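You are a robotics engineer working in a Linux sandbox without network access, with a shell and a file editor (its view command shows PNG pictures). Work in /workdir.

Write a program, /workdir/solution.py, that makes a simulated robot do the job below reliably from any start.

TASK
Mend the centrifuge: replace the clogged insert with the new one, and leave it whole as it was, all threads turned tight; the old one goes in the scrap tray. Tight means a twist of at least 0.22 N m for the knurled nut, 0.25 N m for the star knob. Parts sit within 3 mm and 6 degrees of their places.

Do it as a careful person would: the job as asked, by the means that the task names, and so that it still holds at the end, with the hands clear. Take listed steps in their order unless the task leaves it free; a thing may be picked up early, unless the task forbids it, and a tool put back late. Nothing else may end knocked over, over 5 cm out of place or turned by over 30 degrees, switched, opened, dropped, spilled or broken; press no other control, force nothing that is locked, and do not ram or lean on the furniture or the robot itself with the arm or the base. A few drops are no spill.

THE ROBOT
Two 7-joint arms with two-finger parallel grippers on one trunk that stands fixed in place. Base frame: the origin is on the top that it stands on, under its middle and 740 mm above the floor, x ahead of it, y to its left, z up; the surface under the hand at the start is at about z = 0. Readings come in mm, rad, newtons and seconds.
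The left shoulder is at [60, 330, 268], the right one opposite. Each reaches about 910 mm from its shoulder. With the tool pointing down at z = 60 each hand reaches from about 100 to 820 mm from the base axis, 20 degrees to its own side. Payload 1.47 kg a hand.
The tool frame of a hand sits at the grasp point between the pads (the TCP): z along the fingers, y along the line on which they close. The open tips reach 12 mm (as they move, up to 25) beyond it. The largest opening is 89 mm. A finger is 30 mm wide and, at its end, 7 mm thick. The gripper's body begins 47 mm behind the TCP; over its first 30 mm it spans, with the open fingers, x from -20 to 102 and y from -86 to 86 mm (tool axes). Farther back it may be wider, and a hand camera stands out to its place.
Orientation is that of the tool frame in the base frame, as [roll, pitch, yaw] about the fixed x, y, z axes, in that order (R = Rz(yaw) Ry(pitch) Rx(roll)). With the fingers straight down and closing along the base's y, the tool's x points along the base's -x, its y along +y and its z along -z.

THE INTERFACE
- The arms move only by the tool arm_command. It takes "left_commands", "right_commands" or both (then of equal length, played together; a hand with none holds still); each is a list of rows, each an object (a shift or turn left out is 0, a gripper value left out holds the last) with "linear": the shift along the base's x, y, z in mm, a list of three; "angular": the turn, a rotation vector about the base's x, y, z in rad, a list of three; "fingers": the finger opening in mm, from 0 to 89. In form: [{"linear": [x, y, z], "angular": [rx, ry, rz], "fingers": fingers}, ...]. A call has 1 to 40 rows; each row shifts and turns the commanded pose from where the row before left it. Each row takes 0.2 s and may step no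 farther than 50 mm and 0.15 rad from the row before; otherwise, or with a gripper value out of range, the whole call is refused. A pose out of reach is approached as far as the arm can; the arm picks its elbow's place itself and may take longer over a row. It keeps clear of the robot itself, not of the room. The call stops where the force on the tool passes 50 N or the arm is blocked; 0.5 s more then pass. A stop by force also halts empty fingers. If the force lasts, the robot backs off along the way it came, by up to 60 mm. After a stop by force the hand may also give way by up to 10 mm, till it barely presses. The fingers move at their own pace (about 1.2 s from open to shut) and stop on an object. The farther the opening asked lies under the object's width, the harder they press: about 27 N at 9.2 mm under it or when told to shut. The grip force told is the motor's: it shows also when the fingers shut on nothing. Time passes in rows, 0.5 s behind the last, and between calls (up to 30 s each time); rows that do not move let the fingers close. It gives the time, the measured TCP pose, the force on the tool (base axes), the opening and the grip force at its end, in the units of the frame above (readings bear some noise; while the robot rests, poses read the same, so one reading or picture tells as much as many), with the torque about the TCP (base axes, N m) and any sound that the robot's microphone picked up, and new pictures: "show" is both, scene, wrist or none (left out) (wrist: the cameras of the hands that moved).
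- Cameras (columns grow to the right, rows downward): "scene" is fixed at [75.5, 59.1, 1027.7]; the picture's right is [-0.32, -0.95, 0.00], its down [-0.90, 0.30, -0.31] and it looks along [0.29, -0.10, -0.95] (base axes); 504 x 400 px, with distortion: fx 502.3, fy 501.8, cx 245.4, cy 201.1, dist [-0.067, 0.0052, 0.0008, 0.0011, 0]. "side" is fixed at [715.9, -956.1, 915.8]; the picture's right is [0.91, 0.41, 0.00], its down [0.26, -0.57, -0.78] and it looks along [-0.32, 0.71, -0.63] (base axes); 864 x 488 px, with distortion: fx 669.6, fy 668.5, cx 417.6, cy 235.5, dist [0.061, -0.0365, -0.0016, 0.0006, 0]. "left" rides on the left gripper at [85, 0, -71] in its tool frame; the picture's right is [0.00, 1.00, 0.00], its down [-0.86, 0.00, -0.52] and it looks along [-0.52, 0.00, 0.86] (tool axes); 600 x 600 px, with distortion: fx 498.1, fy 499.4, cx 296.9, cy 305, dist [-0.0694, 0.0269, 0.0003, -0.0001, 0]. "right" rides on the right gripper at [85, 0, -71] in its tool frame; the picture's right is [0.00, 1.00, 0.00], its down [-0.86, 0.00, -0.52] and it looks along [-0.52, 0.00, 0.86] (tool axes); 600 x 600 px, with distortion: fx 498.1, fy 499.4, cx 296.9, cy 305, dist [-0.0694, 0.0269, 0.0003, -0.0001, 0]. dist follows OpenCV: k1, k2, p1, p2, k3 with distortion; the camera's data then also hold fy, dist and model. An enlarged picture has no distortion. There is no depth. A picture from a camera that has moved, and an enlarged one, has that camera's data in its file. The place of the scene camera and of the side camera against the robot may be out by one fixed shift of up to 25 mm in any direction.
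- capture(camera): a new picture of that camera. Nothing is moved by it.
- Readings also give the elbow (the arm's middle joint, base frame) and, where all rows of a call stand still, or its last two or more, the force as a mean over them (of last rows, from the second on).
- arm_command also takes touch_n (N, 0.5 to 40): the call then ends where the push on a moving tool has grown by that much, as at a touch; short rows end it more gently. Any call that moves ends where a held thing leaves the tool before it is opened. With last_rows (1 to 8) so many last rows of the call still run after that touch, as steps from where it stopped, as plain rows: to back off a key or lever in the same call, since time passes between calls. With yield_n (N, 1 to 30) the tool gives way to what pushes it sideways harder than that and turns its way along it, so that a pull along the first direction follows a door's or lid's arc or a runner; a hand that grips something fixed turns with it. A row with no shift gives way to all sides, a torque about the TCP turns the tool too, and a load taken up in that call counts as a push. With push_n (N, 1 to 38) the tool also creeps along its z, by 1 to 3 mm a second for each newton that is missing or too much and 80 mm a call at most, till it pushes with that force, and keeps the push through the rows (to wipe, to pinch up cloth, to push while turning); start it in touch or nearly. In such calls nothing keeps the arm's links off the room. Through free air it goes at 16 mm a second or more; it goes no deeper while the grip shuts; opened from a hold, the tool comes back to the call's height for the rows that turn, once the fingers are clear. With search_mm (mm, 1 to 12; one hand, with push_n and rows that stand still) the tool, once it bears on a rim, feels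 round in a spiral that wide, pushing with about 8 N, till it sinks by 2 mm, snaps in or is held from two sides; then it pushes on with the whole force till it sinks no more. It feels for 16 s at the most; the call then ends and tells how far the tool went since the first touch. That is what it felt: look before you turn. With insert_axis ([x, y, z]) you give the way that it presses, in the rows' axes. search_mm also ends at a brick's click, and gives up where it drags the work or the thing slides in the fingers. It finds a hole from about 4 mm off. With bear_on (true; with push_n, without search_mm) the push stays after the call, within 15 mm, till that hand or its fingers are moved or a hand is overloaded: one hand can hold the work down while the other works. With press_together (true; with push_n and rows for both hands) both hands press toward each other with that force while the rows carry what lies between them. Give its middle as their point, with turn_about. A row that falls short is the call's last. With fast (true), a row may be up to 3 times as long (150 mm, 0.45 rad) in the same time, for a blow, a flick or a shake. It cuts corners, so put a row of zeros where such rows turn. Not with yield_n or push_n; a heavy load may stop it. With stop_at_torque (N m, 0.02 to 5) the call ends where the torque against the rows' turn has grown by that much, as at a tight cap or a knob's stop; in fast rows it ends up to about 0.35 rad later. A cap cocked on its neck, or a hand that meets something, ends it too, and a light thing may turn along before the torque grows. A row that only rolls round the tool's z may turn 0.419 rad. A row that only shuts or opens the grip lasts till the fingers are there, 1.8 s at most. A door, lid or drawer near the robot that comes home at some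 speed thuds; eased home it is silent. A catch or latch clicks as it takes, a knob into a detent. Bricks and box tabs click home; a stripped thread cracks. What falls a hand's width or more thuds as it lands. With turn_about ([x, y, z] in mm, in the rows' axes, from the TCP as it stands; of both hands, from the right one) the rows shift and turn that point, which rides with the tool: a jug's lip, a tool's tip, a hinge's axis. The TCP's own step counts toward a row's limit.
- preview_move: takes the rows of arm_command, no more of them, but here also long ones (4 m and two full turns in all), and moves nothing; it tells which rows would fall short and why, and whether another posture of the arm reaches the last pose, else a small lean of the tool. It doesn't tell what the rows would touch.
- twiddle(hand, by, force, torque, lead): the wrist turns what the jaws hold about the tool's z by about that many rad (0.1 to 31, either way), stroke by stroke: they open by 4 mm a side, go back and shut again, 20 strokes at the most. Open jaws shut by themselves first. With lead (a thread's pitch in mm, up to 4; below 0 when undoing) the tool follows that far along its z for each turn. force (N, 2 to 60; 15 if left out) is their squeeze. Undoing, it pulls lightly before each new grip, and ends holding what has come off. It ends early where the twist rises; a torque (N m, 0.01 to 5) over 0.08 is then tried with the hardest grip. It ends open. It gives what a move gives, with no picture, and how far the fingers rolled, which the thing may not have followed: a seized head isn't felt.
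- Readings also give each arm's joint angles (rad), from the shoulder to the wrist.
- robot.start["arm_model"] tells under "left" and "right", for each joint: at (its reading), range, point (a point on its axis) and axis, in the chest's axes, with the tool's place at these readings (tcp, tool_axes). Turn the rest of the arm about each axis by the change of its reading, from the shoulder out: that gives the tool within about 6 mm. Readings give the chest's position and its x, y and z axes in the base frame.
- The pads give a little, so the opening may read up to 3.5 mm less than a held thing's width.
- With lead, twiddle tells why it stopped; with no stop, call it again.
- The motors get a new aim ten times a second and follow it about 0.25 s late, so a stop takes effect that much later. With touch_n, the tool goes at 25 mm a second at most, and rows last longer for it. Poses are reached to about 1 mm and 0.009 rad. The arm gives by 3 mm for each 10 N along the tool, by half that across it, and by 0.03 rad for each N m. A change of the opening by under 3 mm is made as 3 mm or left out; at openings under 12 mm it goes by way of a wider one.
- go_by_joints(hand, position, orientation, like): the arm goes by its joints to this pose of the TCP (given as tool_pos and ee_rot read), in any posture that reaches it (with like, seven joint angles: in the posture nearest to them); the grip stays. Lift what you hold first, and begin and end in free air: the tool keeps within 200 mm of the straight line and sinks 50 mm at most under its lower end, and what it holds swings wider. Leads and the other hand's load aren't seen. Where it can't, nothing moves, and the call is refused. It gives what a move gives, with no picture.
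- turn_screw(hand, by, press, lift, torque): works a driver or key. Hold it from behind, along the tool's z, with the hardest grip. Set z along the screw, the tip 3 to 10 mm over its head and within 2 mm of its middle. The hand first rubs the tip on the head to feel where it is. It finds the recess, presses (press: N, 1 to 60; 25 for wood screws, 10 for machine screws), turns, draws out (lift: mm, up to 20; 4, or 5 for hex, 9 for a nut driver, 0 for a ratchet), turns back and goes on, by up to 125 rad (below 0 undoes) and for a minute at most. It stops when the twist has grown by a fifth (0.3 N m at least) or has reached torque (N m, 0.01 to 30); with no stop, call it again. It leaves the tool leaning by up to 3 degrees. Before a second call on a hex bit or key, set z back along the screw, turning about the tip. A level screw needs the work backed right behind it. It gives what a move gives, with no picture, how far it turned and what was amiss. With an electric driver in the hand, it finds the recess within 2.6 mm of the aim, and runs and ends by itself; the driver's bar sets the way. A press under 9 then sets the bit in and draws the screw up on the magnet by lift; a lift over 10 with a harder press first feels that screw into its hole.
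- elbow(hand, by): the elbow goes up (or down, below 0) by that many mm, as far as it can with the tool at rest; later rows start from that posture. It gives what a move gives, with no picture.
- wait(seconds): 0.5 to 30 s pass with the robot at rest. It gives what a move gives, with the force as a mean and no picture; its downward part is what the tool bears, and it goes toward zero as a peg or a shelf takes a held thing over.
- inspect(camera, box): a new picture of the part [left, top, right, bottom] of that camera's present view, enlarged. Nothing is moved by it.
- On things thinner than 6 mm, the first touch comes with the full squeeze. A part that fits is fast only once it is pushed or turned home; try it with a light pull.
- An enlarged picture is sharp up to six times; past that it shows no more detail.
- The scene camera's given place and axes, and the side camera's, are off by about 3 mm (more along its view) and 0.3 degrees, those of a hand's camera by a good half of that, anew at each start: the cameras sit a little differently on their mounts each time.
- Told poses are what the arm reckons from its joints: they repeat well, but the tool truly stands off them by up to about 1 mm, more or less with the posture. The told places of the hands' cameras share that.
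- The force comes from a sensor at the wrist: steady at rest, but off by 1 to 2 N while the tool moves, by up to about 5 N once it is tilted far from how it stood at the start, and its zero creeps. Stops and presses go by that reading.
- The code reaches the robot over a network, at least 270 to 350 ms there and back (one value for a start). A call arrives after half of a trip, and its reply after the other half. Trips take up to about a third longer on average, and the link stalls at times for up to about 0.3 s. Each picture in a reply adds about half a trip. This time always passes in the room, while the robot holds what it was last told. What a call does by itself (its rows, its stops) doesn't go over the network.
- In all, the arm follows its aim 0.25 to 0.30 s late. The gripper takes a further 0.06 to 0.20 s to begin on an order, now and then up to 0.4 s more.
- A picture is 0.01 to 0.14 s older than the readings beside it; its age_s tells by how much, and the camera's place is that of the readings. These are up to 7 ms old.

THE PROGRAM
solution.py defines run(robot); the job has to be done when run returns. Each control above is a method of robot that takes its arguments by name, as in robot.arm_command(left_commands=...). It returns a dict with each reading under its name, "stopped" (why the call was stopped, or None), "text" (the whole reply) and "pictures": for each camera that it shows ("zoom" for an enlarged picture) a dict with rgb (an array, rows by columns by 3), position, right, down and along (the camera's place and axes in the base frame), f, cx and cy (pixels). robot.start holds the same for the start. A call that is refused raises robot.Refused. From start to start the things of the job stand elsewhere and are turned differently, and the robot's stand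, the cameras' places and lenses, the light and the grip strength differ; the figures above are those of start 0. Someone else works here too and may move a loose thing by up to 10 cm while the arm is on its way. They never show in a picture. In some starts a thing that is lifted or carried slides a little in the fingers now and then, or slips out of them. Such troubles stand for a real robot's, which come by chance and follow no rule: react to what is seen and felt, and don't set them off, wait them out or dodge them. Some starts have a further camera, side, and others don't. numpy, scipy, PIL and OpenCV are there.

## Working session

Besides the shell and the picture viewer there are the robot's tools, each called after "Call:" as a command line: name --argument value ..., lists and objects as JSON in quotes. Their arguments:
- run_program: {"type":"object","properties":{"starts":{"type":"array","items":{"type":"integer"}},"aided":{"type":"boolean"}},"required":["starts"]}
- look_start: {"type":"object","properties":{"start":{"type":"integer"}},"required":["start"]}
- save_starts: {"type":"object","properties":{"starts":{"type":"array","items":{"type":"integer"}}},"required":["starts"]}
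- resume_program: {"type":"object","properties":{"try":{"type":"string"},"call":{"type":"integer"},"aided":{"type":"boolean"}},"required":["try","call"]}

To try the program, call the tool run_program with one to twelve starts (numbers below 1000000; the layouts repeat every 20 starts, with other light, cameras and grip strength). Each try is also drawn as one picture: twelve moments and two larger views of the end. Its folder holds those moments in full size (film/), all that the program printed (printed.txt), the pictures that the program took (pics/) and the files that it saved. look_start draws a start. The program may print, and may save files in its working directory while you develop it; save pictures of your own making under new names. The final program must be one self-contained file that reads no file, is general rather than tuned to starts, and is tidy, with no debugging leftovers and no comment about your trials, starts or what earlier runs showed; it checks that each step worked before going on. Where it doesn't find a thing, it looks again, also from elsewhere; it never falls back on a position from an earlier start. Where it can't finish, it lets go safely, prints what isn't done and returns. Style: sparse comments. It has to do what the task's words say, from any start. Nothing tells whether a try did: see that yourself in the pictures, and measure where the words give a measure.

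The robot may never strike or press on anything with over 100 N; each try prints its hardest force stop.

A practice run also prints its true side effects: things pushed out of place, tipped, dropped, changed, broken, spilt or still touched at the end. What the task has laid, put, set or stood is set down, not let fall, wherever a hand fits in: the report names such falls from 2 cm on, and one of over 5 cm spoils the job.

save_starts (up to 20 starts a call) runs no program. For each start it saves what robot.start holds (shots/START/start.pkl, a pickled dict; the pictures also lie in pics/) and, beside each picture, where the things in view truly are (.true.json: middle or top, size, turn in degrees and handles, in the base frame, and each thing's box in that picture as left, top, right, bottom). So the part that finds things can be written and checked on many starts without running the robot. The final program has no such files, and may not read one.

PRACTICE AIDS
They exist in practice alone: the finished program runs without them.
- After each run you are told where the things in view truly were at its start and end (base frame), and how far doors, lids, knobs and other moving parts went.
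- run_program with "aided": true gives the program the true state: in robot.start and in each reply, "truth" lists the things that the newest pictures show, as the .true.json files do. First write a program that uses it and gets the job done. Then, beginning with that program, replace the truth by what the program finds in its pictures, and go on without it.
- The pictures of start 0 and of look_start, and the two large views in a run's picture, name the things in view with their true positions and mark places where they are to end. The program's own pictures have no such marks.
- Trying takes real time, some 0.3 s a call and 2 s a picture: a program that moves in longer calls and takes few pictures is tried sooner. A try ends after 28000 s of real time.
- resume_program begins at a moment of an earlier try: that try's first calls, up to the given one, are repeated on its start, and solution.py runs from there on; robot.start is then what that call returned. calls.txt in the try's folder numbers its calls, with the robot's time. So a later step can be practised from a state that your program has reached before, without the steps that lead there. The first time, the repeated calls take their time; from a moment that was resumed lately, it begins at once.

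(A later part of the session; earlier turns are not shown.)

View /workdir/runs/029_start94/film.png

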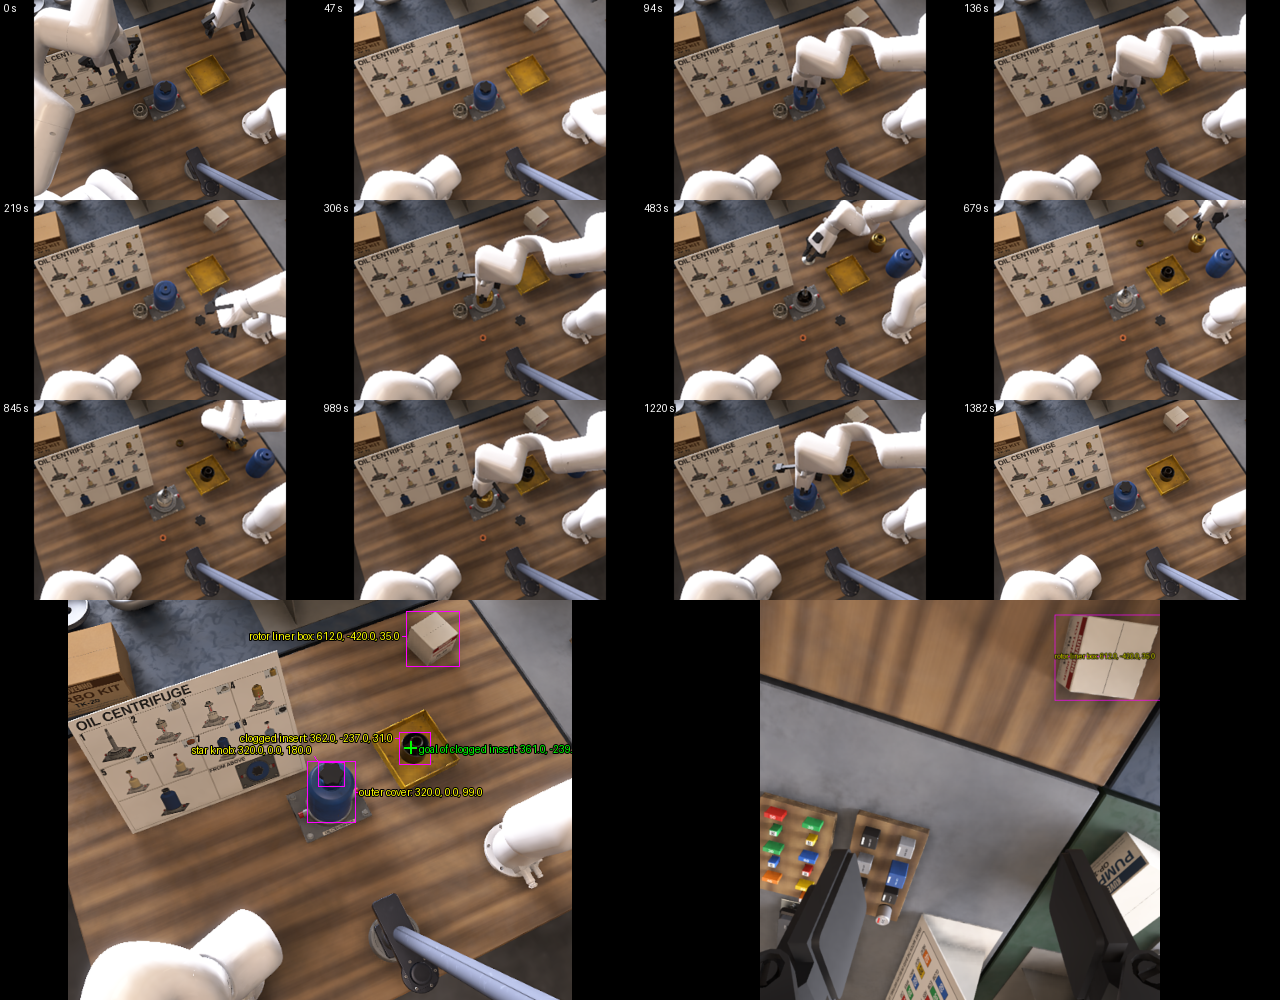

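```bash
cd /workdir; wc -l src/*.py; cat src/d_job.py
```

```text
   512 src/a_vision.py
   277 src/b_arm.py
   353 src/c_table.py
  1761 src/clean.py
   619 src/d_job.py
    98 src/z_debug.py
    55 src/z_exp.py
    77 src/z_exp2.py
    46 src/z_exp3.py
  3798 total


# ---------------------------------------------------------------- the job

class Job:
    SURE, FOUND, PLAIN = 0.4, 0.52, 0.57  # edge support: where a part is expected, anywhere, and beyond doubt
    SURVEY = ((330, 230), (380, 0), (430, -250), (400, -480))
    ELSEWHERE = ((230, 80), (520, 120), (260, -180), (580, -380), (250, 330), (280, -620))

    def __init__(self, robot):
        self.hand, self.helper = Hand(robot, "right"), Hand(robot, "left")
        self.parts = make_parts()
        *self.stack, self.old, self.new = self.parts
        self.cone = self.stack[-1]
        self.table = Table(self.parts)
        self.rooms, self.seats, self.azimuths, self.earlier = {}, {}, {}, {}
        self.stance, self.failed = (np.zeros(3), 0.0), []
        self.steps = ([("take off", self.park, part) for part in self.stack] + [("scrap", self.scrap, self.old)]
                      + [("fit", self.install, part) for part in [self.new] + self.stack[::-1]])

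    def run(self):
        self.stow(self.helper)
        self.persist(self.survey)
        self.plan()
        while self.steps:
            self.persist(*self.steps[0][1:])
            self.steps.pop(0)
        self.stow(self.hand)

    def persist(self, step, *part):
        self.failed, trouble = [], None
        for _ in range(14):
            try:
                if trouble and part:
                    self.recover(*part, trouble)
                return step(*part)
            except Mishap as mishap:
                trouble = mishap
                self.failed.append(self.stance)
                print(f"{trouble}; looking again")
        raise Failure(trouble)

    def give_up(self):
        """Puts down whatever is held and takes the hands away."""
        for hand in (self.hand, self.helper):
            with suppress(Mishap, Failure):
                self.back_off(hand)
                if hand.load:
                    self.stand(hand, hand.load.grasp)
            with suppress(Mishap, Failure):
                if hand.load:
                    hand.feel(0, 5)
                    hand.release(hand.grasp.opening)
                self.stow(hand)

    # ---- getting about

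    def travel(self, hand, stances, tilt, hover=0.0, opening=None):
        """Goes to above the first (tcp, azimuth) that the arm can get to; tells whether there was one."""
        def failures(stance):
            return sum(gap(tcp, stance[0]) < 40 and abs(azimuth - stance[1]) < 40 for tcp, azimuth in self.failed) // 2

        def attempt(way_out):
            for tcp, azimuth in sorted(stances, key=failures)[:12]:
                for poses in self.table.routes(hand, tcp + hover * UP, azimuth, tilt, opening):
                    if hand.can_follow(poses, (tcp, azimuth, tilt), (at(tcp, max(tcp[2], way_out)), azimuth, tilt)):
                        self.stance = tcp, azimuth
                        hand.follow(poses, opening)
                        if not slanted(tilt):
                            hand.raise_elbow()
                        return True
            return False

        hand.unwind(1.8)
        return attempt(260) or attempt(0) or bool(stances) and hand.unwind(1.0) and attempt(0)

    def stow(self, hand):
        bearing = 70.0 if hand is self.helper else -25.0
        goal = at(hand.shoulder + 430 * heading(bearing), 420)
        roll = np.clip(hand.azimuth - hand.neutral(hand.position), -140, 140)
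        stances = [(goal, hand.neutral(goal) + r) for r in (roll, roll / 2, 0)]
        if gap(hand.position, goal) > 20 and not self.travel(hand, stances, 0.0):
            raise Failure(f"the {hand.side} arm cannot be put aside")

    def overlook(self, xy, height=420):
        """A picture straight down on a place."""
        hand, point = self.hand, at(xy, 0)
        far = np.clip(gap(point, hand.shoulder) - 36, 250, 590)
        goals = [at(hand.shoulder + r * heading(hand.bearing(point) - aside), height)
                 for aside in (0, 12, 24) for r in (far, (far + 420) / 2, 420)]
        opening = None if hand.load else 89
        if not self.travel(hand, [(goal, hand.neutral(goal)) for goal in goals], -31.0, opening=opening):
            raise Mishap("no view of the table can be reached")
        hand.rest()
        view = hand.look()
        return view.without(hand.load.shape, hand.carried) if hand.load else view

    def over_spindle(self, part, foot, hover):
        hand, grasp = self.hand, part.grasp
        relief = self.table.relief([part], spindle=False)
        azimuths = self.table.azimuths(hand, at(foot, part.seat), grasp, relief) if grasp.tilt else [hand.neutral(foot)]
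        azimuths.sort(key=lambda azimuth: abs(azimuth - self.azimuths.get(grasp.tilt, azimuth)))
        stances = [(grasp.tcp(at(foot, part.seat), a), a) for a in azimuths]
        if not self.travel(hand, stances, grasp.tilt, hover, None if hand.load else grasp.opening):
            raise Mishap(f"there is no way to the spindle for the {part.name}")
        self.azimuths.setdefault(grasp.tilt, hand.azimuth)

    def back_off(self, hand):
        """Lifts the hand out of whatever it was at; lets go of a part that is stuck."""
        if hand.grasp and not hand.load:
            hand.fingers(hand.grasp.opening)
        z = hand.position[2]
        if z < 380 and not hand.feel(z + 25, 15) and hand.load:
            hand.load.pose = hand.carried
            hand.release(hand.grasp.opening)
        elif z < 380 and hand.position[2] < z + 15:
            hand.settle(hand.position + [20, 30 * hand.sign, 0])  # out from under the other arm

    # ---- finding things

    def survey(self):
        hand, table = self.hand, self.table
        views, knobs = [], []
        for spots in (self.SURVEY, self.ELSEWHERE):
            for spot in spots:
                views.append(self.overlook(spot))
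                knobs.append(self.find_knob(views[-1]))
            knob = max(knobs, key=lambda pose: pose.support)
            self.set_axis(knob)
            table.tray, self.new.pose = self.find_tray(views), self.find_upright(views, self.new, 0.72)
            if knob.support > 0.5 and table.tray and self.new.pose:
                break
        else:
            raise Mishap("the centrifuge, the new insert and the scrap tray were not all found")
        self.earlier = {spot: table.blanked(view, []) for spot, view in zip(self.SURVEY + self.ELSEWHERE, views)}
        above = min(views, key=lambda view: gap(view.eye, table.axis))
        table.chart(views, match([table.blanked(above, [])], PLATE, upright(table.axis), 5))
        self.over_spindle(self.stack[0], table.axis, 55)
        middle, round_about = hand.azimuth - hand.wrist, []
        hand.go(at(table.axis, 250))
        for turn in (-120, 0, 120):
            hand.roll(middle + turn - hand.azimuth)
            hand.rest()
            round_about.append(hand.look())
        knob = calibrate(round_about, knob)
        if knob.support < self.SURE:
            hand.mount[:] = 0
            raise Mishap("the star knob does not show on the centrifuge")
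        self.set_axis(knob)

    def set_axis(self, knob):
        self.table.axis = at(knob.foot, 0)
        for part in self.stack + [self.old]:
            part.pose = upright(at(knob.foot, part.seat), knob.yaw)

    @staticmethod
    def find_knob(view):
        """The knob, where it sits on the outer cover."""
        fits = []
        for cover in sweep(view, COVER, upright(at(view.eye, COVER_SEAT)), 300, 3):
            knob = match([view], KNOB, upright(at(cover.foot, KNOB_SEAT)), 8, count=1)
            cover = refine([view.without(KNOB, knob)], COVER, cover)
            fits.append(replace(knob, support=min(knob.support, cover.support) * (gap(knob.foot, cover.foot) < 5)))
        return max(fits, key=lambda pose: pose.support)

    def find_tray(self, views):
        fits = []
        for view in views:
            yellow = (view.green - np.median(view.green) > 0.22) & (view.warmth > np.median(view.warmth))
            count, _, stats, middles = cv2.connectedComponentsWithStats(np.uint8(yellow & ~view.covered))
            if count > 1 and stats[1:, 4].max() > 4000:
                middle = view.on_level(middles[1 + stats[1:, 4].argmax()], 15)[0]
                fit = match([view], TRAY, upright(at(middle, 0)), 45)
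                fits.append(replace(fit, support=fit.support * min(1, 0.3 + support(view, TRAY, fit)[1])))
        return max([fit for fit in fits if fit.support > self.PLAIN], key=lambda pose: pose.support, default=None)

    def find_upright(self, views, part, least):
        views = [self.table.blanked(view, [part, self.hand.load]) for view in views]
        fits = [match([view], part.shape, upright(at(view.eye, 0)), 320, count=4) for view in views]
        return max([fit for fit in fits if fit.support > least], key=lambda pose: pose.support, default=None)

    def find_on_spindle(self, part):
        """The best fit of a part that slid down the spindle, or caught on its tip or its shoulder."""
        hand, axis, views = self.hand, self.table.axis, []
        for roll in (-45, 45):
            if not self.travel(hand, [(at(axis, SPINDLE_TIP + 60), hand.neutral(axis) + roll)], 0.0, opening=89):
                raise Mishap("no view of the spindle can be reached")
            hand.rest()
            views.append(hand.look())
        half = (SPINDLE_TIP - part.seat) / 2
        fits = [match(views, part.shape, upright(at(axis, part.seat + half)), half + 2, "xyz",
                      np.array([UP, 0.03 * hand.axes[:, 1]]))]
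        if part.seat + part.shape.mouth < NUT_SEAT:
            fits += match_hanging(views, part.shape, at(axis, NUT_SEAT + 10), [8])
        fits += match_hanging(views, part.shape, at(axis, SPINDLE_TIP), [8, 22, 38])
        fits = [fit for fit in fits if self.table.on_spindle(fit) and fit.foot[2] > part.seat - 3]
        return max(fits, key=lambda fit: fit.support, default=upright(axis))

    def leads(self, part, spot):
        """Where a lost part may be, by a look from above: standing somewhere, or where the table has changed."""
        view, shape = self.table.blanked(self.overlook(spot), [part, self.hand.load]), part.shape
        fits = [match([view], shape, upright(at(view.eye, 0)), 320, count=4)]
        fits[0].support -= 0.1
        if spot in self.earlier:
            places = view.blobs(view.change_since(self.earlier[spot]), shape)
            fits += [match_fallen([view], shape, at(place, 0), 10 + 0.6 * shape.radius) for place in places[:4]]
        fits = sorted([fit for fit in fits if fit.support > self.SURE], key=lambda fit: -fit.support)
        return [fit.place(shape.height / 2 * UP) for fit in fits]

    def examine(self, part, place):
        """The best fit of a part at a place, by two close looks."""
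        hand, table = self.hand, self.table
        aside = (45 + part.shape.radius / 2) * heading(hand.bearing(place) + 90)
        views = [table.blanked(self.overlook(place + side, 220 + part.shape.height), [part, hand.load])
                 for side in (aside, -aside)]
        floor = TRAY_FLOOR * table.in_tray(upright(at(place, 0)))
        pose = match_fallen(views, part.shape, at(place, floor), 10 + 0.6 * part.shape.radius)
        if table.in_fitting(pose.place(part.shape.height / 2 * UP)):
            return replace(pose, support=0.0)
        if pose.lean < 6 and pose.foot[2] < floor + 4:
            return Pose(at(pose.foot, floor), spin(pose.yaw), pose.support)
        return pose

    def sightings(self, part):
        """Yields fits of a lost part, from the likeliest place to the last."""
        last, axis, examined = part.pose, self.table.axis, []
        spots = [tuple(last.foot[:2]), *self.SURVEY, *self.ELSEWHERE]
        if not self.hand.load:
            spots.insert(0 if gap(last.foot, axis) < 90 and last.foot[2] > 20 else 1 if last.foot[2] > 100 else 5, None)
        part.pose = upright(at(axis, SPINDLE_TIP - part.shape.mouth))  # keeps the hand clear, should it hang there
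        for spot in spots:
            if spot is None:
                yield self.find_on_spindle(part)
                continue
            for place in self.leads(part, spot):
                if all(gap(place, other) > 10 for other in examined):
                    examined.append(place)
                    yield self.examine(part, place)

    def search(self, part):
        least = self.FOUND if part.shape.radius < 25 else self.SURE - 0.04  # little else passes for a large part
        best = replace(part.pose, support=least)
        try:
            for pose in self.sightings(part):
                best = max(best, pose, key=lambda fit: fit.support)
                if best.support > self.PLAIN:
                    break
        finally:
            part.pose = best
        if best.support == least:
            raise Failure(f"the {part.name} is lost")

    def sight(self, hand, part, reach, free="xy"):
        """Looks for a part close to where it should be."""
        pose = match([hand.look()], part.shape, part.pose, reach, "xyz" if free == "xy" and hand.tilt > 10 else free)
        if pose.support < self.SURE or np.linalg.norm(pose.foot - part.pose.foot) > reach + 4:
            raise Mishap(f"the {part.name} is not where it was")
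        if free == "xy":
            pose.foot[2] = part.pose.foot[2]
        part.pose = pose
        return pose

    def sight_load(self, hand):
        """Measures how the part sits in the fingers."""
        part, expected = hand.load, hand.carried
        pads = expected.own(hand.position + (finger_reach(hand.opening) - 6) * hand.axes[:, 2])[2]
        pose = match_held(hand.look(), part.shape, expected, np.clip(pads, 2, part.shape.height - 5))
        if pose.support > self.SURE:
            hand.carry(part, pose)
            if pose.axes[:, 2] @ expected.axes[:, 2] < np.cos(np.radians(8)):
                hand.level_load()
                raise Swing(f"the {part.name} has swung in the fingers")

    def recover(self, part, trouble):
        """Gets the hands clear and brings the places of the things round about up to date."""
        hand = self.hand
        for arm in (hand, self.helper):
            self.back_off(arm)
        if self.helper.load:
            self.stand(self.helper, part.grasp)
        self.stow(self.helper)
        if not hand.load:
            self.search(part)
        if not isinstance(trouble, Swing):
            with suppress(Mishap):
                self.check_round(part, self.overlook(hand.position if hand.load else part.pose.foot))

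    def check_round(self, part, view):
        hand, table = self.hand, self.table
        table.tray = self.find_tray([view]) or table.tray
        for other in self.parts:
            if other is not part and not table.on_spindle(other.pose) and gap(other.pose.foot, view.eye) < 170:
< truncated lines 304-318 >
... slant, relief)[:2]]
        for part in [self.new] * (len(self.rooms[self.new]) < 2) + [self.cone]:
            for spot in self.spots(part, [(hand, part.grasp)], stripped)[:1]:
                room = part.grasp.room(spot, table.azimuths(hand, spot, part.grasp, stripped)[0])
                self.rooms[part] = [np.vstack([room, spot + part.shape.radius * heading(np.arange(0, 360, 30))])]

    def spots(self, part, uses, relief):
        """Free places for a part that spare as much of the planned room as can be."""
        for count, space in ((2, 35), (1, 35), (1, 15), (0, 35), (0, 15)):
            needed = [room for key, rooms in self.rooms.items() if key is not part for room in rooms[:count]]
            spots = self.table.free_spots(part, uses, needed, relief, space)
            if spots:
                return spots
        return []

    # ---- taking and putting

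    def pick_up(self, hand, part, grasp, margin=8):
        """Takes a loose part; tells whether there was a way to it."""
        free = "xy" if self.table.stands_free(part) else "xyzabc"
        level = part.shape.extent(part.pose)[1] + (45 if grasp.tilt else 55)
        hover = level - part.foot(grasp)[2] - grasp.height
        if not self.travel(hand, self.table.approaches(hand, part, grasp, margin), grasp.tilt, hover, grasp.opening):
            self.table.shunned.append(part.pose.foot)
            return False
        hand.grasp, part.setbacks = grasp, min(part.setbacks, 2)
        if not hand.feel(level, 6):
            raise Mishap(f"something stands in the way to the {part.name}")
        self.sight(hand, part, 15, free)
        if part.shape is KNOB and not part.tumbled:
            hand.roll(nearest(part.pose.yaw, hand.azimuth, 60) - hand.azimuth)
        tcp = grasp.tcp(part.foot(grasp), hand.azimuth)
        hand.settle(at(tcp, hand.position[2]))
        if not hand.feel(tcp[2], 5):
            if not part.tumbled or hand.position[2] > tcp[2] + 15:
                raise Mishap(f"the fingers met something at the {part.name}")
            hand.go(hand.position + 3 * UP)
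        if not part.tumbled:
            self.sight(hand, part, 5, free)
            hand.settle(grasp.tcp(part.foot(grasp), hand.azimuth))
        hand.close_on(part, part.pose)
        if self.table.on_spindle(part.pose):
            self.lift_off(part)
        else:
            hand.go(hand.position + (20 + part.shape.height * part.tumbled) * UP, 10)
        if part.pose.lean > 8:
            hand.level_load()
            self.sight_load(hand)
        return True

    def set_down(self, hand, spots, relief):
        """Puts the held part down on the first spot that can be reached."""
        part, grasp, floor = hand.load, hand.grasp, spots[0][2]
        stances = [stance for spot in spots for stance in self.table.landings(hand, spot, relief)[:12 // len(spots)]]
        if not self.travel(hand, stances, grasp.tilt, 30):
            raise Mishap(f"there is no way to put the {part.name} down")

        def height():
            return min(part.shape.extent(hand.carried)[0], hand.position[2] - grasp.height + grasp.low) - floor

        self.sight_load(hand)
        touch = hand.position[2] - height()
        hand.feel(touch - 6, 4, [(touch - 7, touch + 8)])
        if height() > 4:
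            self.sight_load(hand)
            if height() > (4 if hand.carried.lean < 20 else 12):
                raise Mishap(f"something is under the {part.name}")
        pose = hand.carried
        part.pose, part.setbacks = upright(at(pose.foot, floor), pose.yaw) if pose.lean < 60 else pose, 0
        hand.release(grasp.opening)
        self.sight(hand, part, 6 + pose.lean / 5, "xyzabc" if part.tumbled else "xy")
        hand.go(at(hand.position, max(part.shape.extent(part.pose)[1] + 40, hand.position[2] + 20)), 20)

    def stand(self, hand, wanted):
        """Stands the held part where the working hand can take it again with the wanted grasp."""
        relief = self.table.relief([hand.load])
        spots = self.spots(hand.load, {(hand, hand.grasp), (self.hand, wanted)}, relief)
        if not spots:
            raise Failure(f"there is no room for the {hand.load.name}")
        self.set_down(hand, spots[:4], relief)

    def take_off(self, part):
        """Lifts the topmost part off the spindle."""
        hand, grasp, foot = self.hand, part.grasp, part.pose.foot
        self.over_spindle(part, foot, SPINDLE_TIP + 35 - part.seat - grasp.height + 25 * bool(grasp.tilt))
        hand.grasp = grasp
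        tcp = grasp.tcp(foot, hand.azimuth)
        hand.settle(at(tcp, hand.position[2]))
        if not hand.feel(tcp[2], 6):
            raise Mishap(f"the fingers met something at the {part.name}")
        seen = self.sight(hand, part, 4, "xyz")
        self.seats.setdefault(part.shape, seen.foot)
        part.pose = replace(seen, foot=at(seen.foot if grasp.tilt else self.table.axis, foot[2]))
        hand.settle(grasp.tcp(part.pose.foot, hand.azimuth))
        if part.torque:
            self.unscrew(part)
        else:
            hand.close_on(part, part.pose)
        self.lift_off(part)

    def lift_off(self, part):
        hand = self.hand
        clear = hand.position[2] + max(SPINDLE_TIP + 20 - part.shape.extent(hand.carried)[0], 12)
        if not hand.feel(clear if part.pose.lean > 6 else hand.position[2] + 10, 14):
            raise Mishap(f"the {part.name} does not come off")
        hand.go(at(hand.position, clear), 20)

    def put_on(self, part):
        """Lowers the held part over the spindle, feeling round where it catches; tells whether it came to rest."""
        hand, seat = self.hand, self.seats[part.shape]
        self.over_spindle(part, seat, SPINDLE_TIP + 20 - part.seat)
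        self.sight_load(hand)
        hand.settle(hand.position + at(seat, SPINDLE_TIP + 15) - hand.carried.foot)
        rest, mouth = part.seat + 10 * bool(part.torque), part.shape.mouth
        deepest, offsets = hand.position + 10 * UP, []
        while True:
            above = hand.position[2] - hand.carried.foot[2]
            hand.feel(rest + above - 5, 5, [(above + NUT_SEAT - mouth - 5, above + SPINDLE_TIP - mouth + 6),
                                            (above + rest - 5, above + rest + 6)])
            deeper = hand.position[2] < deepest[2] - 1
            if deeper and rest + 2.2 < hand.carried.foot[2] < rest + 12:
                self.sight_load(hand)
            if hand.carried.foot[2] < rest + (2.2 if deeper or offsets else 5):
                part.pose = replace(hand.carried, foot=at(self.table.axis, hand.carried.foot[2]))
                return True
            if deeper:
                deepest = hand.position
                offsets = [r * heading(720 * k / n) for r, n in ((1.3, 5), (2.8, 9)) for k in range(n)]
            elif offsets:
                hand.go(hand.position + 3 * UP)
                hand.settle(at(deepest + offsets.pop(0), hand.position[2]))
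            else:
                return False

    # ---- threads

    def stroke_ends(self, part):
        """The lowest and highest azimuth for a grip that the wrist allows."""
        middle = self.hand.azimuth - self.hand.wrist
        if part.shape is not KNOB:
            return middle - 150, middle + 150
        return nearest(part.pose.yaw, middle - 128, 60), nearest(part.pose.yaw, middle + 128, 60)

    def is_threaded(self):
        """Tries the held part with a light pull."""
        hand, z = self.hand, self.hand.position[2]
        hand.send([{"linear": [0, 0, 3.5]}, {}])
        caught = hand.position[2] < z + 1.4
        if caught:
            hand.send([{"linear": [0, 0, -3.5]}])
        return caught

    def unscrew(self, part):
        hand = self.hand
        for _ in range(16):
            low, high = self.stroke_ends(part)
            hand.roll(low - hand.azimuth)
            hand.close_on(part, part.pose)
            if not hand.roll(high - low, PITCH * (high - low) / 360):
                raise Mishap(f"the {part.name} does not turn")
            part.pose = hand.carried
            if part.pose.foot[2] > part.seat + 6.5 and not self.is_threaded():
                return
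            hand.release(part.grasp.opening)
        raise Mishap(f"the {part.name} does not come off its thread")

    def turn_over(self, part):
        """The nut looks the same from both sides, but has only one that takes the thread."""
        self.lift_off(part)
        self.stand(self.hand, part.grasp)
        part.pose = Pose(part.pose.place(part.shape.height * UP), part.pose.axes * [1, -1, -1])
        self.set_free(part, part.grasp)

    def start_thread(self, part):
        """Turns the held part onto its thread; tells whether it took."""
        hand = self.hand
        for attempt in range(4):
            hand.go(hand.position + 2 * UP)
            low, high = self.stroke_ends(part)
            hand.roll(high - hand.azimuth)
            hand.feel(hand.position[2] - 12, 3, [(0, 400)])
            if not attempt and hand.carried.foot[2] < part.seat + 4:
                self.turn_over(part)
                raise Mishap(f"the {part.name} slid over its thread")
            hand.roll(low - high, pace=12, push_n=4, stop_at_torque=0.15)
            hand.send([{"linear": [0, 0, 1.2]}])
            part.pose = hand.carried
            if self.is_threaded():
                return True
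        return False

    def screw_down(self, part):
        """Tight is where a fresh grip meets the full twist at once again. The last nip makes up for the spring-back."""
        hand, stops = self.hand, 0
        for _ in range(20):
            hand.release(part.grasp.opening)
            low, high = self.stroke_ends(part)
            hand.roll(high - hand.azimuth)
            hand.settle(part.grasp.tcp(at(self.table.axis, part.pose.foot[2]), 0))
            hand.close_on(part, part.pose)
            if stops == 2:
                hand.roll(-part.nip, pace=part.nip / 3.5)
                part.pose = hand.carried
                return
            pace = 4 if stops else 8 if part.pose.foot[2] < part.seat + 3.5 else 23
            if hand.roll(low - high, PITCH * (low - high) / 360, pace, stop_at_torque=part.torque):
                stops = 0
            else:
                stops = stops + 1 if high - hand.azimuth < 30 else 1
            part.pose = hand.carried
        raise Mishap(f"the {part.name} does not get tight")

    # ---- the steps

    def park(self, part):
        hand = self.hand
        if not hand.load and self.table.stacked(part.pose):
            self.take_off(part)
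        if hand.load:
            self.stand(hand, part.grasp)
        self.set_free(part, part.grasp)

    def scrap(self, part):
        hand, table = self.hand, self.table
        if not hand.load and table.in_tray(part.pose):
            return
        spot, relief = at(table.tray.foot, TRAY_FLOOR), table.relief([part])
        if not hand.load and table.stacked(part.pose):
            self.take_off(part)
        if not hand.load or not table.azimuths(hand, spot, hand.grasp, relief):
            self.fetch(part, replace(part.grasp, opening=82, tilt=0))
        self.set_down(hand, [spot], relief)
        table.tray = self.find_tray([self.overlook(spot)]) or table.tray
        if not table.in_tray(part.pose):
            raise Mishap(f"the {part.name} is not in the tray")

    def shift(self, part, wanted):
        """Puts a part somewhere that leaves room for the wanted grasp; tells whether there was a way to it."""
        relief = self.table.relief([part])
        for margin, hand, grasp in product((8, 4), (self.hand, self.helper), part.grasps()):
            uses = [(hand, grasp), (self.hand, wanted)]
            if self.table.approaches(hand, part, grasp, margin) and self.spots(part, uses, relief):
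                self.stow(self.hand if hand is self.helper else self.helper)
                if self.pick_up(hand, part, grasp, margin):
                    self.stand(hand, wanted)
                    self.stow(self.helper)
                    return True
        return False

    def make_room(self, part):
        """Moves the nearest loose part away from one that cannot be got at."""
        table = self.table
        self.rooms[part.name] = [at(part.middle, 0) + 70 * heading(np.arange(0, 360, 30))]
        loose = [other for other in self.parts if other is not part and not table.on_spindle(other.pose)
                 and not table.in_tray(other.pose) and gap(other.middle, part.middle) < other.shape.radius + 110]
        if not any(self.shift(other, other.grasp) for other in sorted(loose, key=lambda o: gap(o.middle, part.middle))):
            part.setbacks += 1
            raise Mishap(f"there is no way to the {part.name}")

    def set_free(self, part, wanted):
        """Gets a loose part onto its foot, a quarter turn at a time, and onto the open table."""
        for _ in range(4):
            if self.table.stands_free(part):
                return
            if not self.shift(part, wanted):
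                self.make_room(part)
        raise Mishap(f"the {part.name} does not stand")

    def fetch(self, part, grasp):
        """Gets a part into the hand, square and with the given grasp."""
        hand = self.hand
        if hand.load and hand.grasp != grasp:
            self.stand(hand, grasp)
        if hand.load:
            return
        if self.table.stacked(part.pose):
            self.take_off(part)
            return
        for _ in range(3):
            self.set_free(part, grasp)
            if self.pick_up(hand, part, grasp):
                return
            if not self.shift(part, grasp):
                self.make_room(part)
        raise Mishap(f"there is no way to the {part.name}")

    def install(self, part):
        hand, axis = self.hand, self.table.axis
        if not hand.load and not part.torque and self.table.stacked(part.pose) and part.pose.foot[2] < part.seat + 2:
            return
        self.fetch(part, part.grasp)
        if not self.put_on(part) or part.torque and not self.start_thread(part):
            self.lift_off(part)
            self.stand(hand, part.grasp)
            raise Mishap(f"the {part.name} does not go on")
        if part.torque:
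            self.screw_down(part)
        hand.release(part.grasp.opening)
        part.pose = seated = upright(at(axis, part.seat), part.pose.yaw)
        if abs(self.sight(hand, part, 4, "xyz").foot[2] - self.seats[part.shape][2]) > 2.5:
            raise Mishap(f"the {part.name} is not home")
        part.pose = seated
        hand.go(at(hand.position, max(SPINDLE_TIP + 45, hand.position[2] + 25)), 30)


def run(robot):
    job = Job(robot)
    try:
        job.run()
        print("The centrifuge is mended.")
    except (Failure, Mishap, robot.Refused) as trouble:
        print(f"Stopped: {trouble}. Not done:", ", ".join(f"{verb} the {part.name}" for verb, _, part in job.steps))
        job.give_up()
```

```bash
cd /workdir; cat src/c_table.py
```

```text
# ---------------------------------------------------------------- the table

@dataclass(frozen=True)
class Grasp:
    """The shut fingers stand width apart and end low above the part's foot."""
    width: float
    low: float
    opening: float
    tilt: float = 0.0
    PAD = 19  # from the middle of a slanted pad down to its corner

    @property
    def height(self):
        lean = np.radians(self.tilt)
        return self.low + finger_reach(self.width) * np.cos(lean) + 15 * abs(np.sin(lean))

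    def tcp(self, foot, azimuth):
        lean = np.radians(self.tilt)
        back = finger_reach(self.width) * np.sin(lean) - 15 * np.sign(lean) * (np.cos(lean) - 1 + abs(self.tilt) / 45)
        return foot + self.height * UP - back * heading(azimuth)

    def room(self, foot, azimuth):
        """The underside of the open gripper."""
        return self.tcp(foot, azimuth) + underside(gripper_points(self.opening) @ orient(azimuth, self.tilt).T)


@dataclass(eq=False)
class Part:
    """waist is the width and height to take it by when it has tumbled; nip is the last turn, once it is tight."""
    name: str
    shape: Lathe
    seat: float
    grasp: Grasp
    waist: tuple
    torque: float = 0.0
    nip: float = 0.0
    pose: Pose = None
    setbacks: int = 0

    @property
    def middle(self):
        return self.pose.place(self.shape.height / 2 * UP)

    @property
    def tumbled(self):
        return self.pose.lean > 45

    def grasps(self):
        """Other ways to take hold, for a cramped place or a tumbled part."""
        if self.tumbled:
            width, level = self.waist
            return [Grasp(width, level - Grasp.PAD, min(width + 28, 89), tilt) for tilt in (45, -45, 25, -25, 0)]
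        return [Grasp(self.grasp.width, self.grasp.low + rise, self.grasp.width + 18, tilt)
                for rise in (0, 5) for tilt in (0, 20, -20, 35, -35)]

    def foot(self, grasp):
        """Where it would have to stand upright to be taken in the same way as it must be now."""
        if self.tumbled:
            waist = self.pose.place((grasp.low + grasp.PAD) * UP)
            return at(waist, max(waist[2] - grasp.PAD, max(self.shape.extent(self.pose)[0], 0) + 2.5) - grasp.low)
        neck = self.pose.place(grasp.low * UP)
        return at(neck, max(neck[2] - grasp.low, 0))


def make_parts():
    """The stack from the top down, then the new insert. The deep parts are held aslant, beside the spindle."""
    return [Part("star knob", KNOB, KNOB_SEAT, Grasp(42.4, 3.4, 72), (42.4, 20), torque=0.25, nip=13),
            Part("outer cover", COVER, COVER_SEAT, Grasp(42, 129.4, 68), (42, 147)),
            Part("thrust collar", COLLAR, 135, Grasp(29, 1.8, 55), (29, 15)),
            Part("knurled nut", NUT, NUT_SEAT, Grasp(37, 2.8, 60), (37, 18), torque=0.22, nip=60),
            Part("rotor cover", BOWL, 38, Grasp(36, 78.8, 60), (73, 45)),
            Part("separator cone", CONE, 85, Grasp(30, 12.4, 55, 45), (60, 1)),
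            Part("clogged insert", INSERT, 40, Grasp(64, 11, 89, 45), (64, 25)),
            Part("new insert", INSERT, 40, Grasp(64, 11, 89, 45), (64, 25))]


class Relief:
    """Heights above the table on a grid, and how far things stay clear of them."""
    CELL, CORNER, SIZE = 5.0, np.array([-250.0, -950.0]), (250, 380)
    XY = CORNER + CELL * np.stack(np.meshgrid(*map(np.arange, SIZE), indexing="ij"), axis=-1)

    def __init__(self, heights=None):
        self.heights = np.zeros(self.SIZE) if heights is None else heights.copy()
        self.levels = self.distances = None

    @classmethod
    def cells(cls, points):
        index = np.clip((points[..., :2] - cls.CORNER) / cls.CELL + 0.5, 0, np.array(cls.SIZE) - 1).astype(np.int32)
        return index[..., 0], index[..., 1]

    @classmethod
    def within(cls, centre, radius):
        return np.hypot(cls.XY[..., 0] - centre[0], cls.XY[..., 1] - centre[1]) <= radius

    def lift(self, where, height):
        self.heights[where] = np.maximum(self.heights[where], height)

    def clearance(self, points):
        """Level distance from a set of points to whatever stands as high as they do."""
        if self.levels is None:
            self.levels = np.unique(self.heights[self.heights > 0])
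            self.distances = np.array([cv2.distanceTransform(np.uint8(self.heights < level), cv2.DIST_L2, 5)
                                       for level in self.levels] + [np.full(self.SIZE, 200, np.float32)]) * self.CELL
        return self.distances[(np.searchsorted(self.levels, points[..., 2] - 2), *self.cells(points))].min(axis=-1)


def underside(points):
    """Keeps the lowest point of each small column."""
    points = points[np.argsort(points[:, 2])]
    return points[np.unique(np.round(points[:, :2] / 12), axis=0, return_index=True)[1]]


def turned(points, azimuths):
    c, s = heading(azimuths)[..., :1], heading(azimuths)[..., 1:2]
    x, y, z = points.T
    return np.stack([c * x - s * y, s * x + c * y, 0 * c + z], axis=-1)


class Table:
    """What is known of the things on the table."""
    TALL, FITTING = 290.0, 23.0
    POSTS = ((-10, 0, 42), (60, 330, 85), (60, -330, 85))  # x, y, radius: the mast and the arms' feet
    MAST_FOOT = ((0, 0, 62, 65), (50, 0, 46, 125))  # x, y, radius, height

    def __init__(self, parts):
        self.parts, self.axis, self.tray = parts, None, None
        self.fixed = np.zeros(Relief.SIZE)
        self.colour, self.shunned = None, []

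    def bare(self, view):
        """The pixels that show the table's top."""
        warmth, green = view.warmth - self.colour[0], view.green - self.colour[1]
        return (warmth > -0.05 - 0.32 * abs(self.colour[0])) & (warmth < 0.35) & (np.abs(green) < 0.07)

    def chart(self, views, plate):
        """Takes whatever hides the table's top, and is no known thing, for a tall obstacle."""
        self.colour = [np.median(np.concatenate([getattr(view, k)[~view.covered] for view in views]))
                       for k in ("warmth", "green")]
        floor = np.dstack([Relief.XY, np.zeros(Relief.SIZE)])
        seen, bare, busy = np.zeros((3, *Relief.SIZE), bool)
        known = Relief.within(self.axis, PLATE.radius + 10) | Relief.within((20, 0), 130)
        for x, y, radius in self.POSTS:
            known |= Relief.within((x, y), radius)
        things = [(part.shape, part.pose) for part in self.parts if part.pose] + [(TRAY, self.tray)]
        for view in views:
            row, col, shown = view.lookup(floor)
            seen |= shown
            bare |= shown & self.bare(view)[row, col]
            busy |= shown & (cv2.dilate(view.edge_maps().max(axis=0), np.ones((5, 5)))[row, col] > 0.75)
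            for shape, pose in things:
                known |= shown & view.outline_mask(view.edges_of(shape, pose, 6)[0], 7)[row, col]
        strange = cv2.morphologyEx(np.uint8(seen & ~bare & ~known), cv2.MORPH_OPEN, np.ones((3, 3), np.uint8))
        _, labels, stats, _ = cv2.connectedComponentsWithStats(strange)
        boxes = np.isin(labels, np.flatnonzero((stats[:, 4] > 80) & (stats[:, 4] < 500)))
        relief = Relief()
        relief.lift(~seen & ~known, 60)
        relief.lift(cv2.distanceTransform(np.uint8(~boxes), cv2.DIST_L2, 5) < 7, 100)  # shaded sides pass for wood
        relief.lift(cv2.morphologyEx(strange, cv2.MORPH_CLOSE, np.ones((9, 9), np.uint8)) > 0, self.TALL)
        relief.heights[self.next_bench(seen, bare, busy)] = 3
        u, v = np.moveaxis(np.abs(plate.own(floor)), -1, 0)[:2]
        slab, bolts, fittings = (u < 81) & (v < 63), np.hypot(u - 68, v - 50) < 9, (u < 75) & (v < 11)
        for where, height in ((slab, 6), (bolts, 11), (fittings, self.FITTING), (Relief.within(self.axis, 55), 28)):
            relief.lift(where, height)
        self.fixed = relief.heights

    @staticmethod
    def next_bench(seen, bare, busy):
        """The cells beyond the table's sides that show nothing but a plain surface."""
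        _, _, stats, _ = cv2.connectedComponentsWithStats(cv2.erode(np.uint8(bare), np.ones((3, 3), np.uint8)))
        first, _, width = stats[1 + stats[1:, 4].argmax(), :3]
        beyond = np.abs(np.arange(Relief.SIZE[1]) - first - width / 2) - width / 2
        things = cv2.morphologyEx(np.uint8(busy & (beyond > 6)), cv2.MORPH_CLOSE, np.ones((15, 15), np.uint8))
        return seen & (beyond > -1) & (cv2.distanceTransform(1 - things, cv2.DIST_L2, 5) > 4)

    def on_spindle(self, pose):
        return gap(pose.foot, self.axis) < 45 and pose.foot[2] > 20

    def stacked(self, pose):
        return gap(pose.foot, self.axis) < 8 and pose.foot[2] > 20 and pose.lean < 6

    def in_fitting(self, point):
        """The centrifuge's pipe caps look much like the collar."""
        return self.fixed[Relief.cells(point)] == self.FITTING and point[2] < self.FITTING

    def in_tray(self, pose):
        return np.abs(self.tray.own(pose.place(20 * UP))[:2]).max() < TRAY.half[0] - 20 and pose.foot[2] < 40

    def stands_free(self, part):
        """Tells whether a part surely stands on its foot on the table, and on nothing else."""
        pose = part.pose
        return (pose.lean < 8 and not self.in_tray(pose)
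                and self.relief([part]).clearance(at(pose.foot, 3)[None]) > part.shape.radius + 2)

    def blanked(self, view, skip):
        """The view without the known parts, so that they are not taken for another."""
        view = view.without(BASE, upright(self.axis))
        for part in self.parts:
            if part.pose and part not in skip:
                view = view.without(part.shape, part.pose)
        return view

    def relief(self, skip=(), stray=0.0, spindle=True, posts=True, trim=0):
        """stray widens the loose things, which someone may have moved; trim cuts cells off the vague obstacles."""
        relief = Relief(np.where(self.fixed < 60, self.fixed, cv2.erode(self.fixed, np.ones((2 * trim + 1,) * 2))))
        for x, y, radius, height in self.MAST_FOOT:
            relief.lift(Relief.within((x, y), radius), height)
        if spindle and self.axis is not None:
            relief.lift(Relief.within(self.axis, 39), 40)
            relief.lift(Relief.within(self.axis, 13), SPINDLE_TIP)
        for x, y, radius in self.POSTS:
            if posts:
                relief.lift(Relief.within((x, y), radius), 600)
        if self.tray:
            out = np.abs((Relief.XY - self.tray.foot[:2]) @ self.tray.axes[:2, :2]).max(axis=-1) - TRAY.half[0]
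            relief.lift((out < 2 + stray) & (out > -6 - stray), TRAY.height)
        for part in self.parts:
            if part.pose and part not in skip and (spindle or not self.on_spindle(part.pose)):
                pose, shape = part.pose, part.shape
                radius = shape.radius + 2 + (0 if self.on_spindle(pose) else stray)
                for point in pose.place(np.linspace(0, shape.height, 4)[:, None] * UP):
                    relief.lift(Relief.within(point, radius), round(shape.extent(pose)[1]))
        return relief

    @staticmethod
    def track(hand, goal, azimuth, tilt, turning, bulge):
        """Rows of x, y, azimuth and tilt that lead round the shoulder; the tool turns on the given part of the way."""
        far = [gap(p, hand.shoulder) for p in (hand.position, goal)]
        bearing = [hand.bearing(p) for p in (hand.position, goal)]
        roll = [hand.azimuth - bearing[0], azimuth - bearing[1]]
        s = np.linspace(0, 1, 400)
        turn = np.interp(s, turning, [0, 1])
        tilts = np.interp(turn, [0, 1], [hand.tilt, tilt])
        if abs(roll[1] - roll[0]) > 70 and (slanted(hand.tilt) or slanted(tilt)):
            tilts = np.interp(turn, [0, 0.3, 0.7, 1], [hand.tilt, 0, 0, tilt])
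            roll = np.interp(turn, [0.15 * slanted(hand.tilt), 1 - 0.15 * slanted(tilt)], roll)
        else:
            roll = np.interp(turn, [0, 1], roll)
        bearing, far = np.interp(s, [0, 1], bearing), np.interp(s, [0, 1], far)
        xy = (hand.shoulder + far[:, None] * heading(bearing))[:, :2]
        xy += np.outer(4 * s * (1 - s), bulge * unit(xy[-1] - xy[0])[::-1] * [1, -1])
        path = np.c_[xy, bearing + roll, tilts]
        effort = np.r_[0, np.cumsum(np.maximum(np.hypot(*np.diff(xy, axis=0).T).clip(1e-6) / 30,
                                               np.hypot(*np.diff(path[:, 2:], axis=0).T) / 7.5))]
        marks = np.linspace(0, effort[-1], int(effort[-1]) + 2)
        return np.stack([np.interp(marks, effort, column) for column in path.T], axis=1)

    def routes(self, hand, goal, azimuth, tilt, opening=None):
        """Lists of poses that lead over everything to goal: the one that keeps a load lowest, and the plain one."""
        start, points = hand.position, hand.points(opening)
        relief = self.relief([hand.load], stray=15 if hand.load else 100, posts=False)
        relief.heights[Relief.within(hand.shoulder, 130)] = 0
        heights = cv2.dilate(relief.heights, np.ones((5, 5), np.uint8))
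        ways = [((0, 1), 0)]
        if hand.load:
            ways = product(((0, 1), (0, 0.1), (0.2, 0.4), (0.4, 0.6), (0.6, 0.8), (0.9, 1)), (0, -60, 60))
        routes = []
        for turning, bulge in ways:
            path = self.track(hand, goal, azimuth, tilt, turning, bulge)
            swept = np.array([at(pose, 0) + points @ orient(*pose[2:]).T for pose in path])
            if any(y * hand.sign <= 0 and np.hypot(swept[1:, :, 0] - x, swept[1:, :, 1] - y).min() < radius - 10
                   for x, y, radius in self.POSTS):
                continue
            if slanted(hand.tilt) or slanted(tilt):
                for middle, radius in hand.forearm(path[:, :3] * [1, 1, 0], path[:, 2], path[:, 3:]):
                    disc = [r * heading(a) for r in (radius - 10, radius / 2) for a in range(0, 360, 20)]
                    swept = np.hstack([swept, middle[:, None] + disc + 10 * UP])
            need = (heights[Relief.cells(swept)] + 18 - swept[..., 2]).max(axis=1)
            need = maximum_filter1d(need, 3 if hand.load else 5)
            need = np.maximum(need, min(start[2], goal[2]) if hand.load else np.linspace(start[2], goal[2], len(path)))
            need[[0, -1]] = np.maximum(need[[0, -1]], [start[2], goal[2]])
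            levels = np.minimum(np.maximum.accumulate(need), np.maximum.accumulate(need[::-1])[::-1])
            steep = np.abs(np.diff(np.r_[start[2], levels])) > 45
            poses = [(at(pose, z), *pose[2:]) for pose, z in zip(path, levels)]
            poses = [pose for pose, count in zip(poses, 1 + steep + np.r_[steep[1:], 0]) for _ in range(count)]
            routes.append((np.clip(levels - levels.min() - 20, 3, 80).sum() + (len(routes) > 0) * 40, poses))
        best = min(range(len(routes)), key=lambda k: routes[k][0], default=0)
        return [routes[k][1] for k in sorted({0, best}, reverse=True) if routes]

    def stances(self, hand, feet, grasp, relief, margin=8, facing=None):
        """For each foot: azimuths to work from, and a mark for each that is below zero where it won't do."""
        rolls = np.arange(-150, 151, 15.0)
        awkward = np.abs(np.abs(rolls) - 100) / 8 if abs(grasp.tilt) > 30 else np.abs(rolls) / 30
        azimuths = hand.neutral(feet)[:, None] + rolls
        if facing is not None:
            azimuths = nearest(facing, azimuths, 15)
        tcp = grasp.tcp(feet[:, None], azimuths)
        points = hand.points(grasp.opening) if grasp is hand.grasp else gripper_points(grasp.opening)
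        points = underside(points @ orient(0, grasp.tilt).T)
        clear = np.stack([relief.clearance(tcp[:, k, None] + turned(points, azimuths[:, k]))
                          for k in range(len(rolls))], axis=1)
        usable = hand.reaches(tcp, azimuths, grasp.tilt) & hand.reaches(tcp + 130 * UP, azimuths, grasp.tilt)
        if grasp.tilt:
            things = Relief(relief.heights * (relief.heights <= self.TALL))
            for middle, radius in hand.forearm(tcp, azimuths, grasp.tilt):
                usable &= things.clearance(middle[..., None, :]) > radius
        return azimuths, np.where(usable & (clear >= margin), 20 + np.minimum(clear, 40) - awkward, -1)

    def azimuths(self, hand, foot, grasp, relief, margin=8, facing=None):
        azimuths, marks = self.stances(hand, foot[None], grasp, relief, margin, facing)
        return [azimuths[0, k] for k in np.argsort(-marks[0]) if marks[0, k] > 0]

    def approaches(self, hand, part, grasp, margin=8):
        """Stances to take a loose part from: along its axis if it leans or lies. Setbacks loosen the demands."""
        foot, top = part.foot(grasp), part.pose.axes[:, 2]
        relief = self.relief([part], trim=4 * min(part.setbacks, 2))
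        if 10 < part.pose.lean < 165 and part.setbacks < 3:
            facing = np.degrees(np.arctan2(top[1], top[0])) + 180 * (grasp.tilt >= 0)
            azimuths = [azimuth for side in ((0,) if grasp.tilt else (0, 180))
                        for azimuth in self.azimuths(hand, foot, grasp, relief, margin, facing)
                        if abs(nearest(facing + side, azimuth) - azimuth) < 1]
        elif part.shape is KNOB:
            azimuths = [azimuth for azimuth in self.azimuths(hand, foot, grasp, relief, margin, part.pose.yaw)
                        if abs(nearest(part.pose.yaw, azimuth, 60) - azimuth) < 1]
        else:
            azimuths = self.azimuths(hand, foot, grasp, relief, margin)
        return [(grasp.tcp(foot, azimuth), azimuth) for azimuth in azimuths]

    def landings(self, hand, spot, relief):
        """Stances to put the held part down from. One that is laid on its side has to be taken again aslant."""
        grasp = hand.grasp
        azimuths, top = self.azimuths(hand, spot, grasp, relief), hand.load_at(grasp.tilt).axes[0, 2]
        if abs(top) > 0.78:
            again = self.azimuths(hand, spot, Grasp(grasp.width, 5, 89, -45 * np.sign(top)), relief)
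            azimuths.sort(key=lambda azimuth: (again + [azimuth]).index(azimuth))
        return [(grasp.tcp(spot, azimuth), azimuth) for azimuth in azimuths]

    def free_spots(self, part, uses, needed, relief, space):
        """Places to stand a part, best first, where each (hand, grasp) in uses can get at it."""
        feet = np.array([(x, y, 0.0) for x in np.arange(100, 700, 25) for y in np.arange(-750, 600, 25)])
        room = relief.clearance(feet[:, None]) - part.shape.radius
        good = room > space
        for points in needed:
            low = points[points[:, 2] < part.shape.height + 20]
            if len(low):
                good &= np.linalg.norm(feet[:, None, :2] - low[:, :2], axis=2).min(axis=1) > part.shape.radius + 25
        for foot in self.shunned:
            good &= np.linalg.norm(feet - foot, axis=1) > 60
        for hand, _ in uses:
            good &= np.abs(np.hypot(*(feet - hand.shoulder)[:, :2].T) - 440) < 190
        feet, room = feet[good], room[good]
        marks = np.minimum(room, 70) - 0.12 * np.hypot(*(feet - self.axis)[:, :2].T)
        marks += 0.25 * np.minimum(relief.clearance(feet[:, None] + 200 * UP), 160)
        start = self.axis + 100 * unit(feet - self.axis)
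        way = np.moveaxis(np.linspace(start, feet, 12), 0, 1) + 12 * UP
        marks += 0.5 * np.minimum(relief.clearance(way) - part.shape.radius, 0)
        for hand, grasp in uses:
            stances = self.stances(hand, feet, grasp, relief)[1]
            best, choice = stances.max(axis=1), (stances > 0).sum(axis=1)
            marks += np.where(best > 0, best, -1e6) + 5 * np.minimum(choice, 5)
            marks -= 0.25 * np.maximum(np.hypot(*(feet - hand.shoulder)[:, :2].T) - 500, 0)
        return [feet[k] for k in np.argsort(-marks) if marks[k] > -1e5]
```

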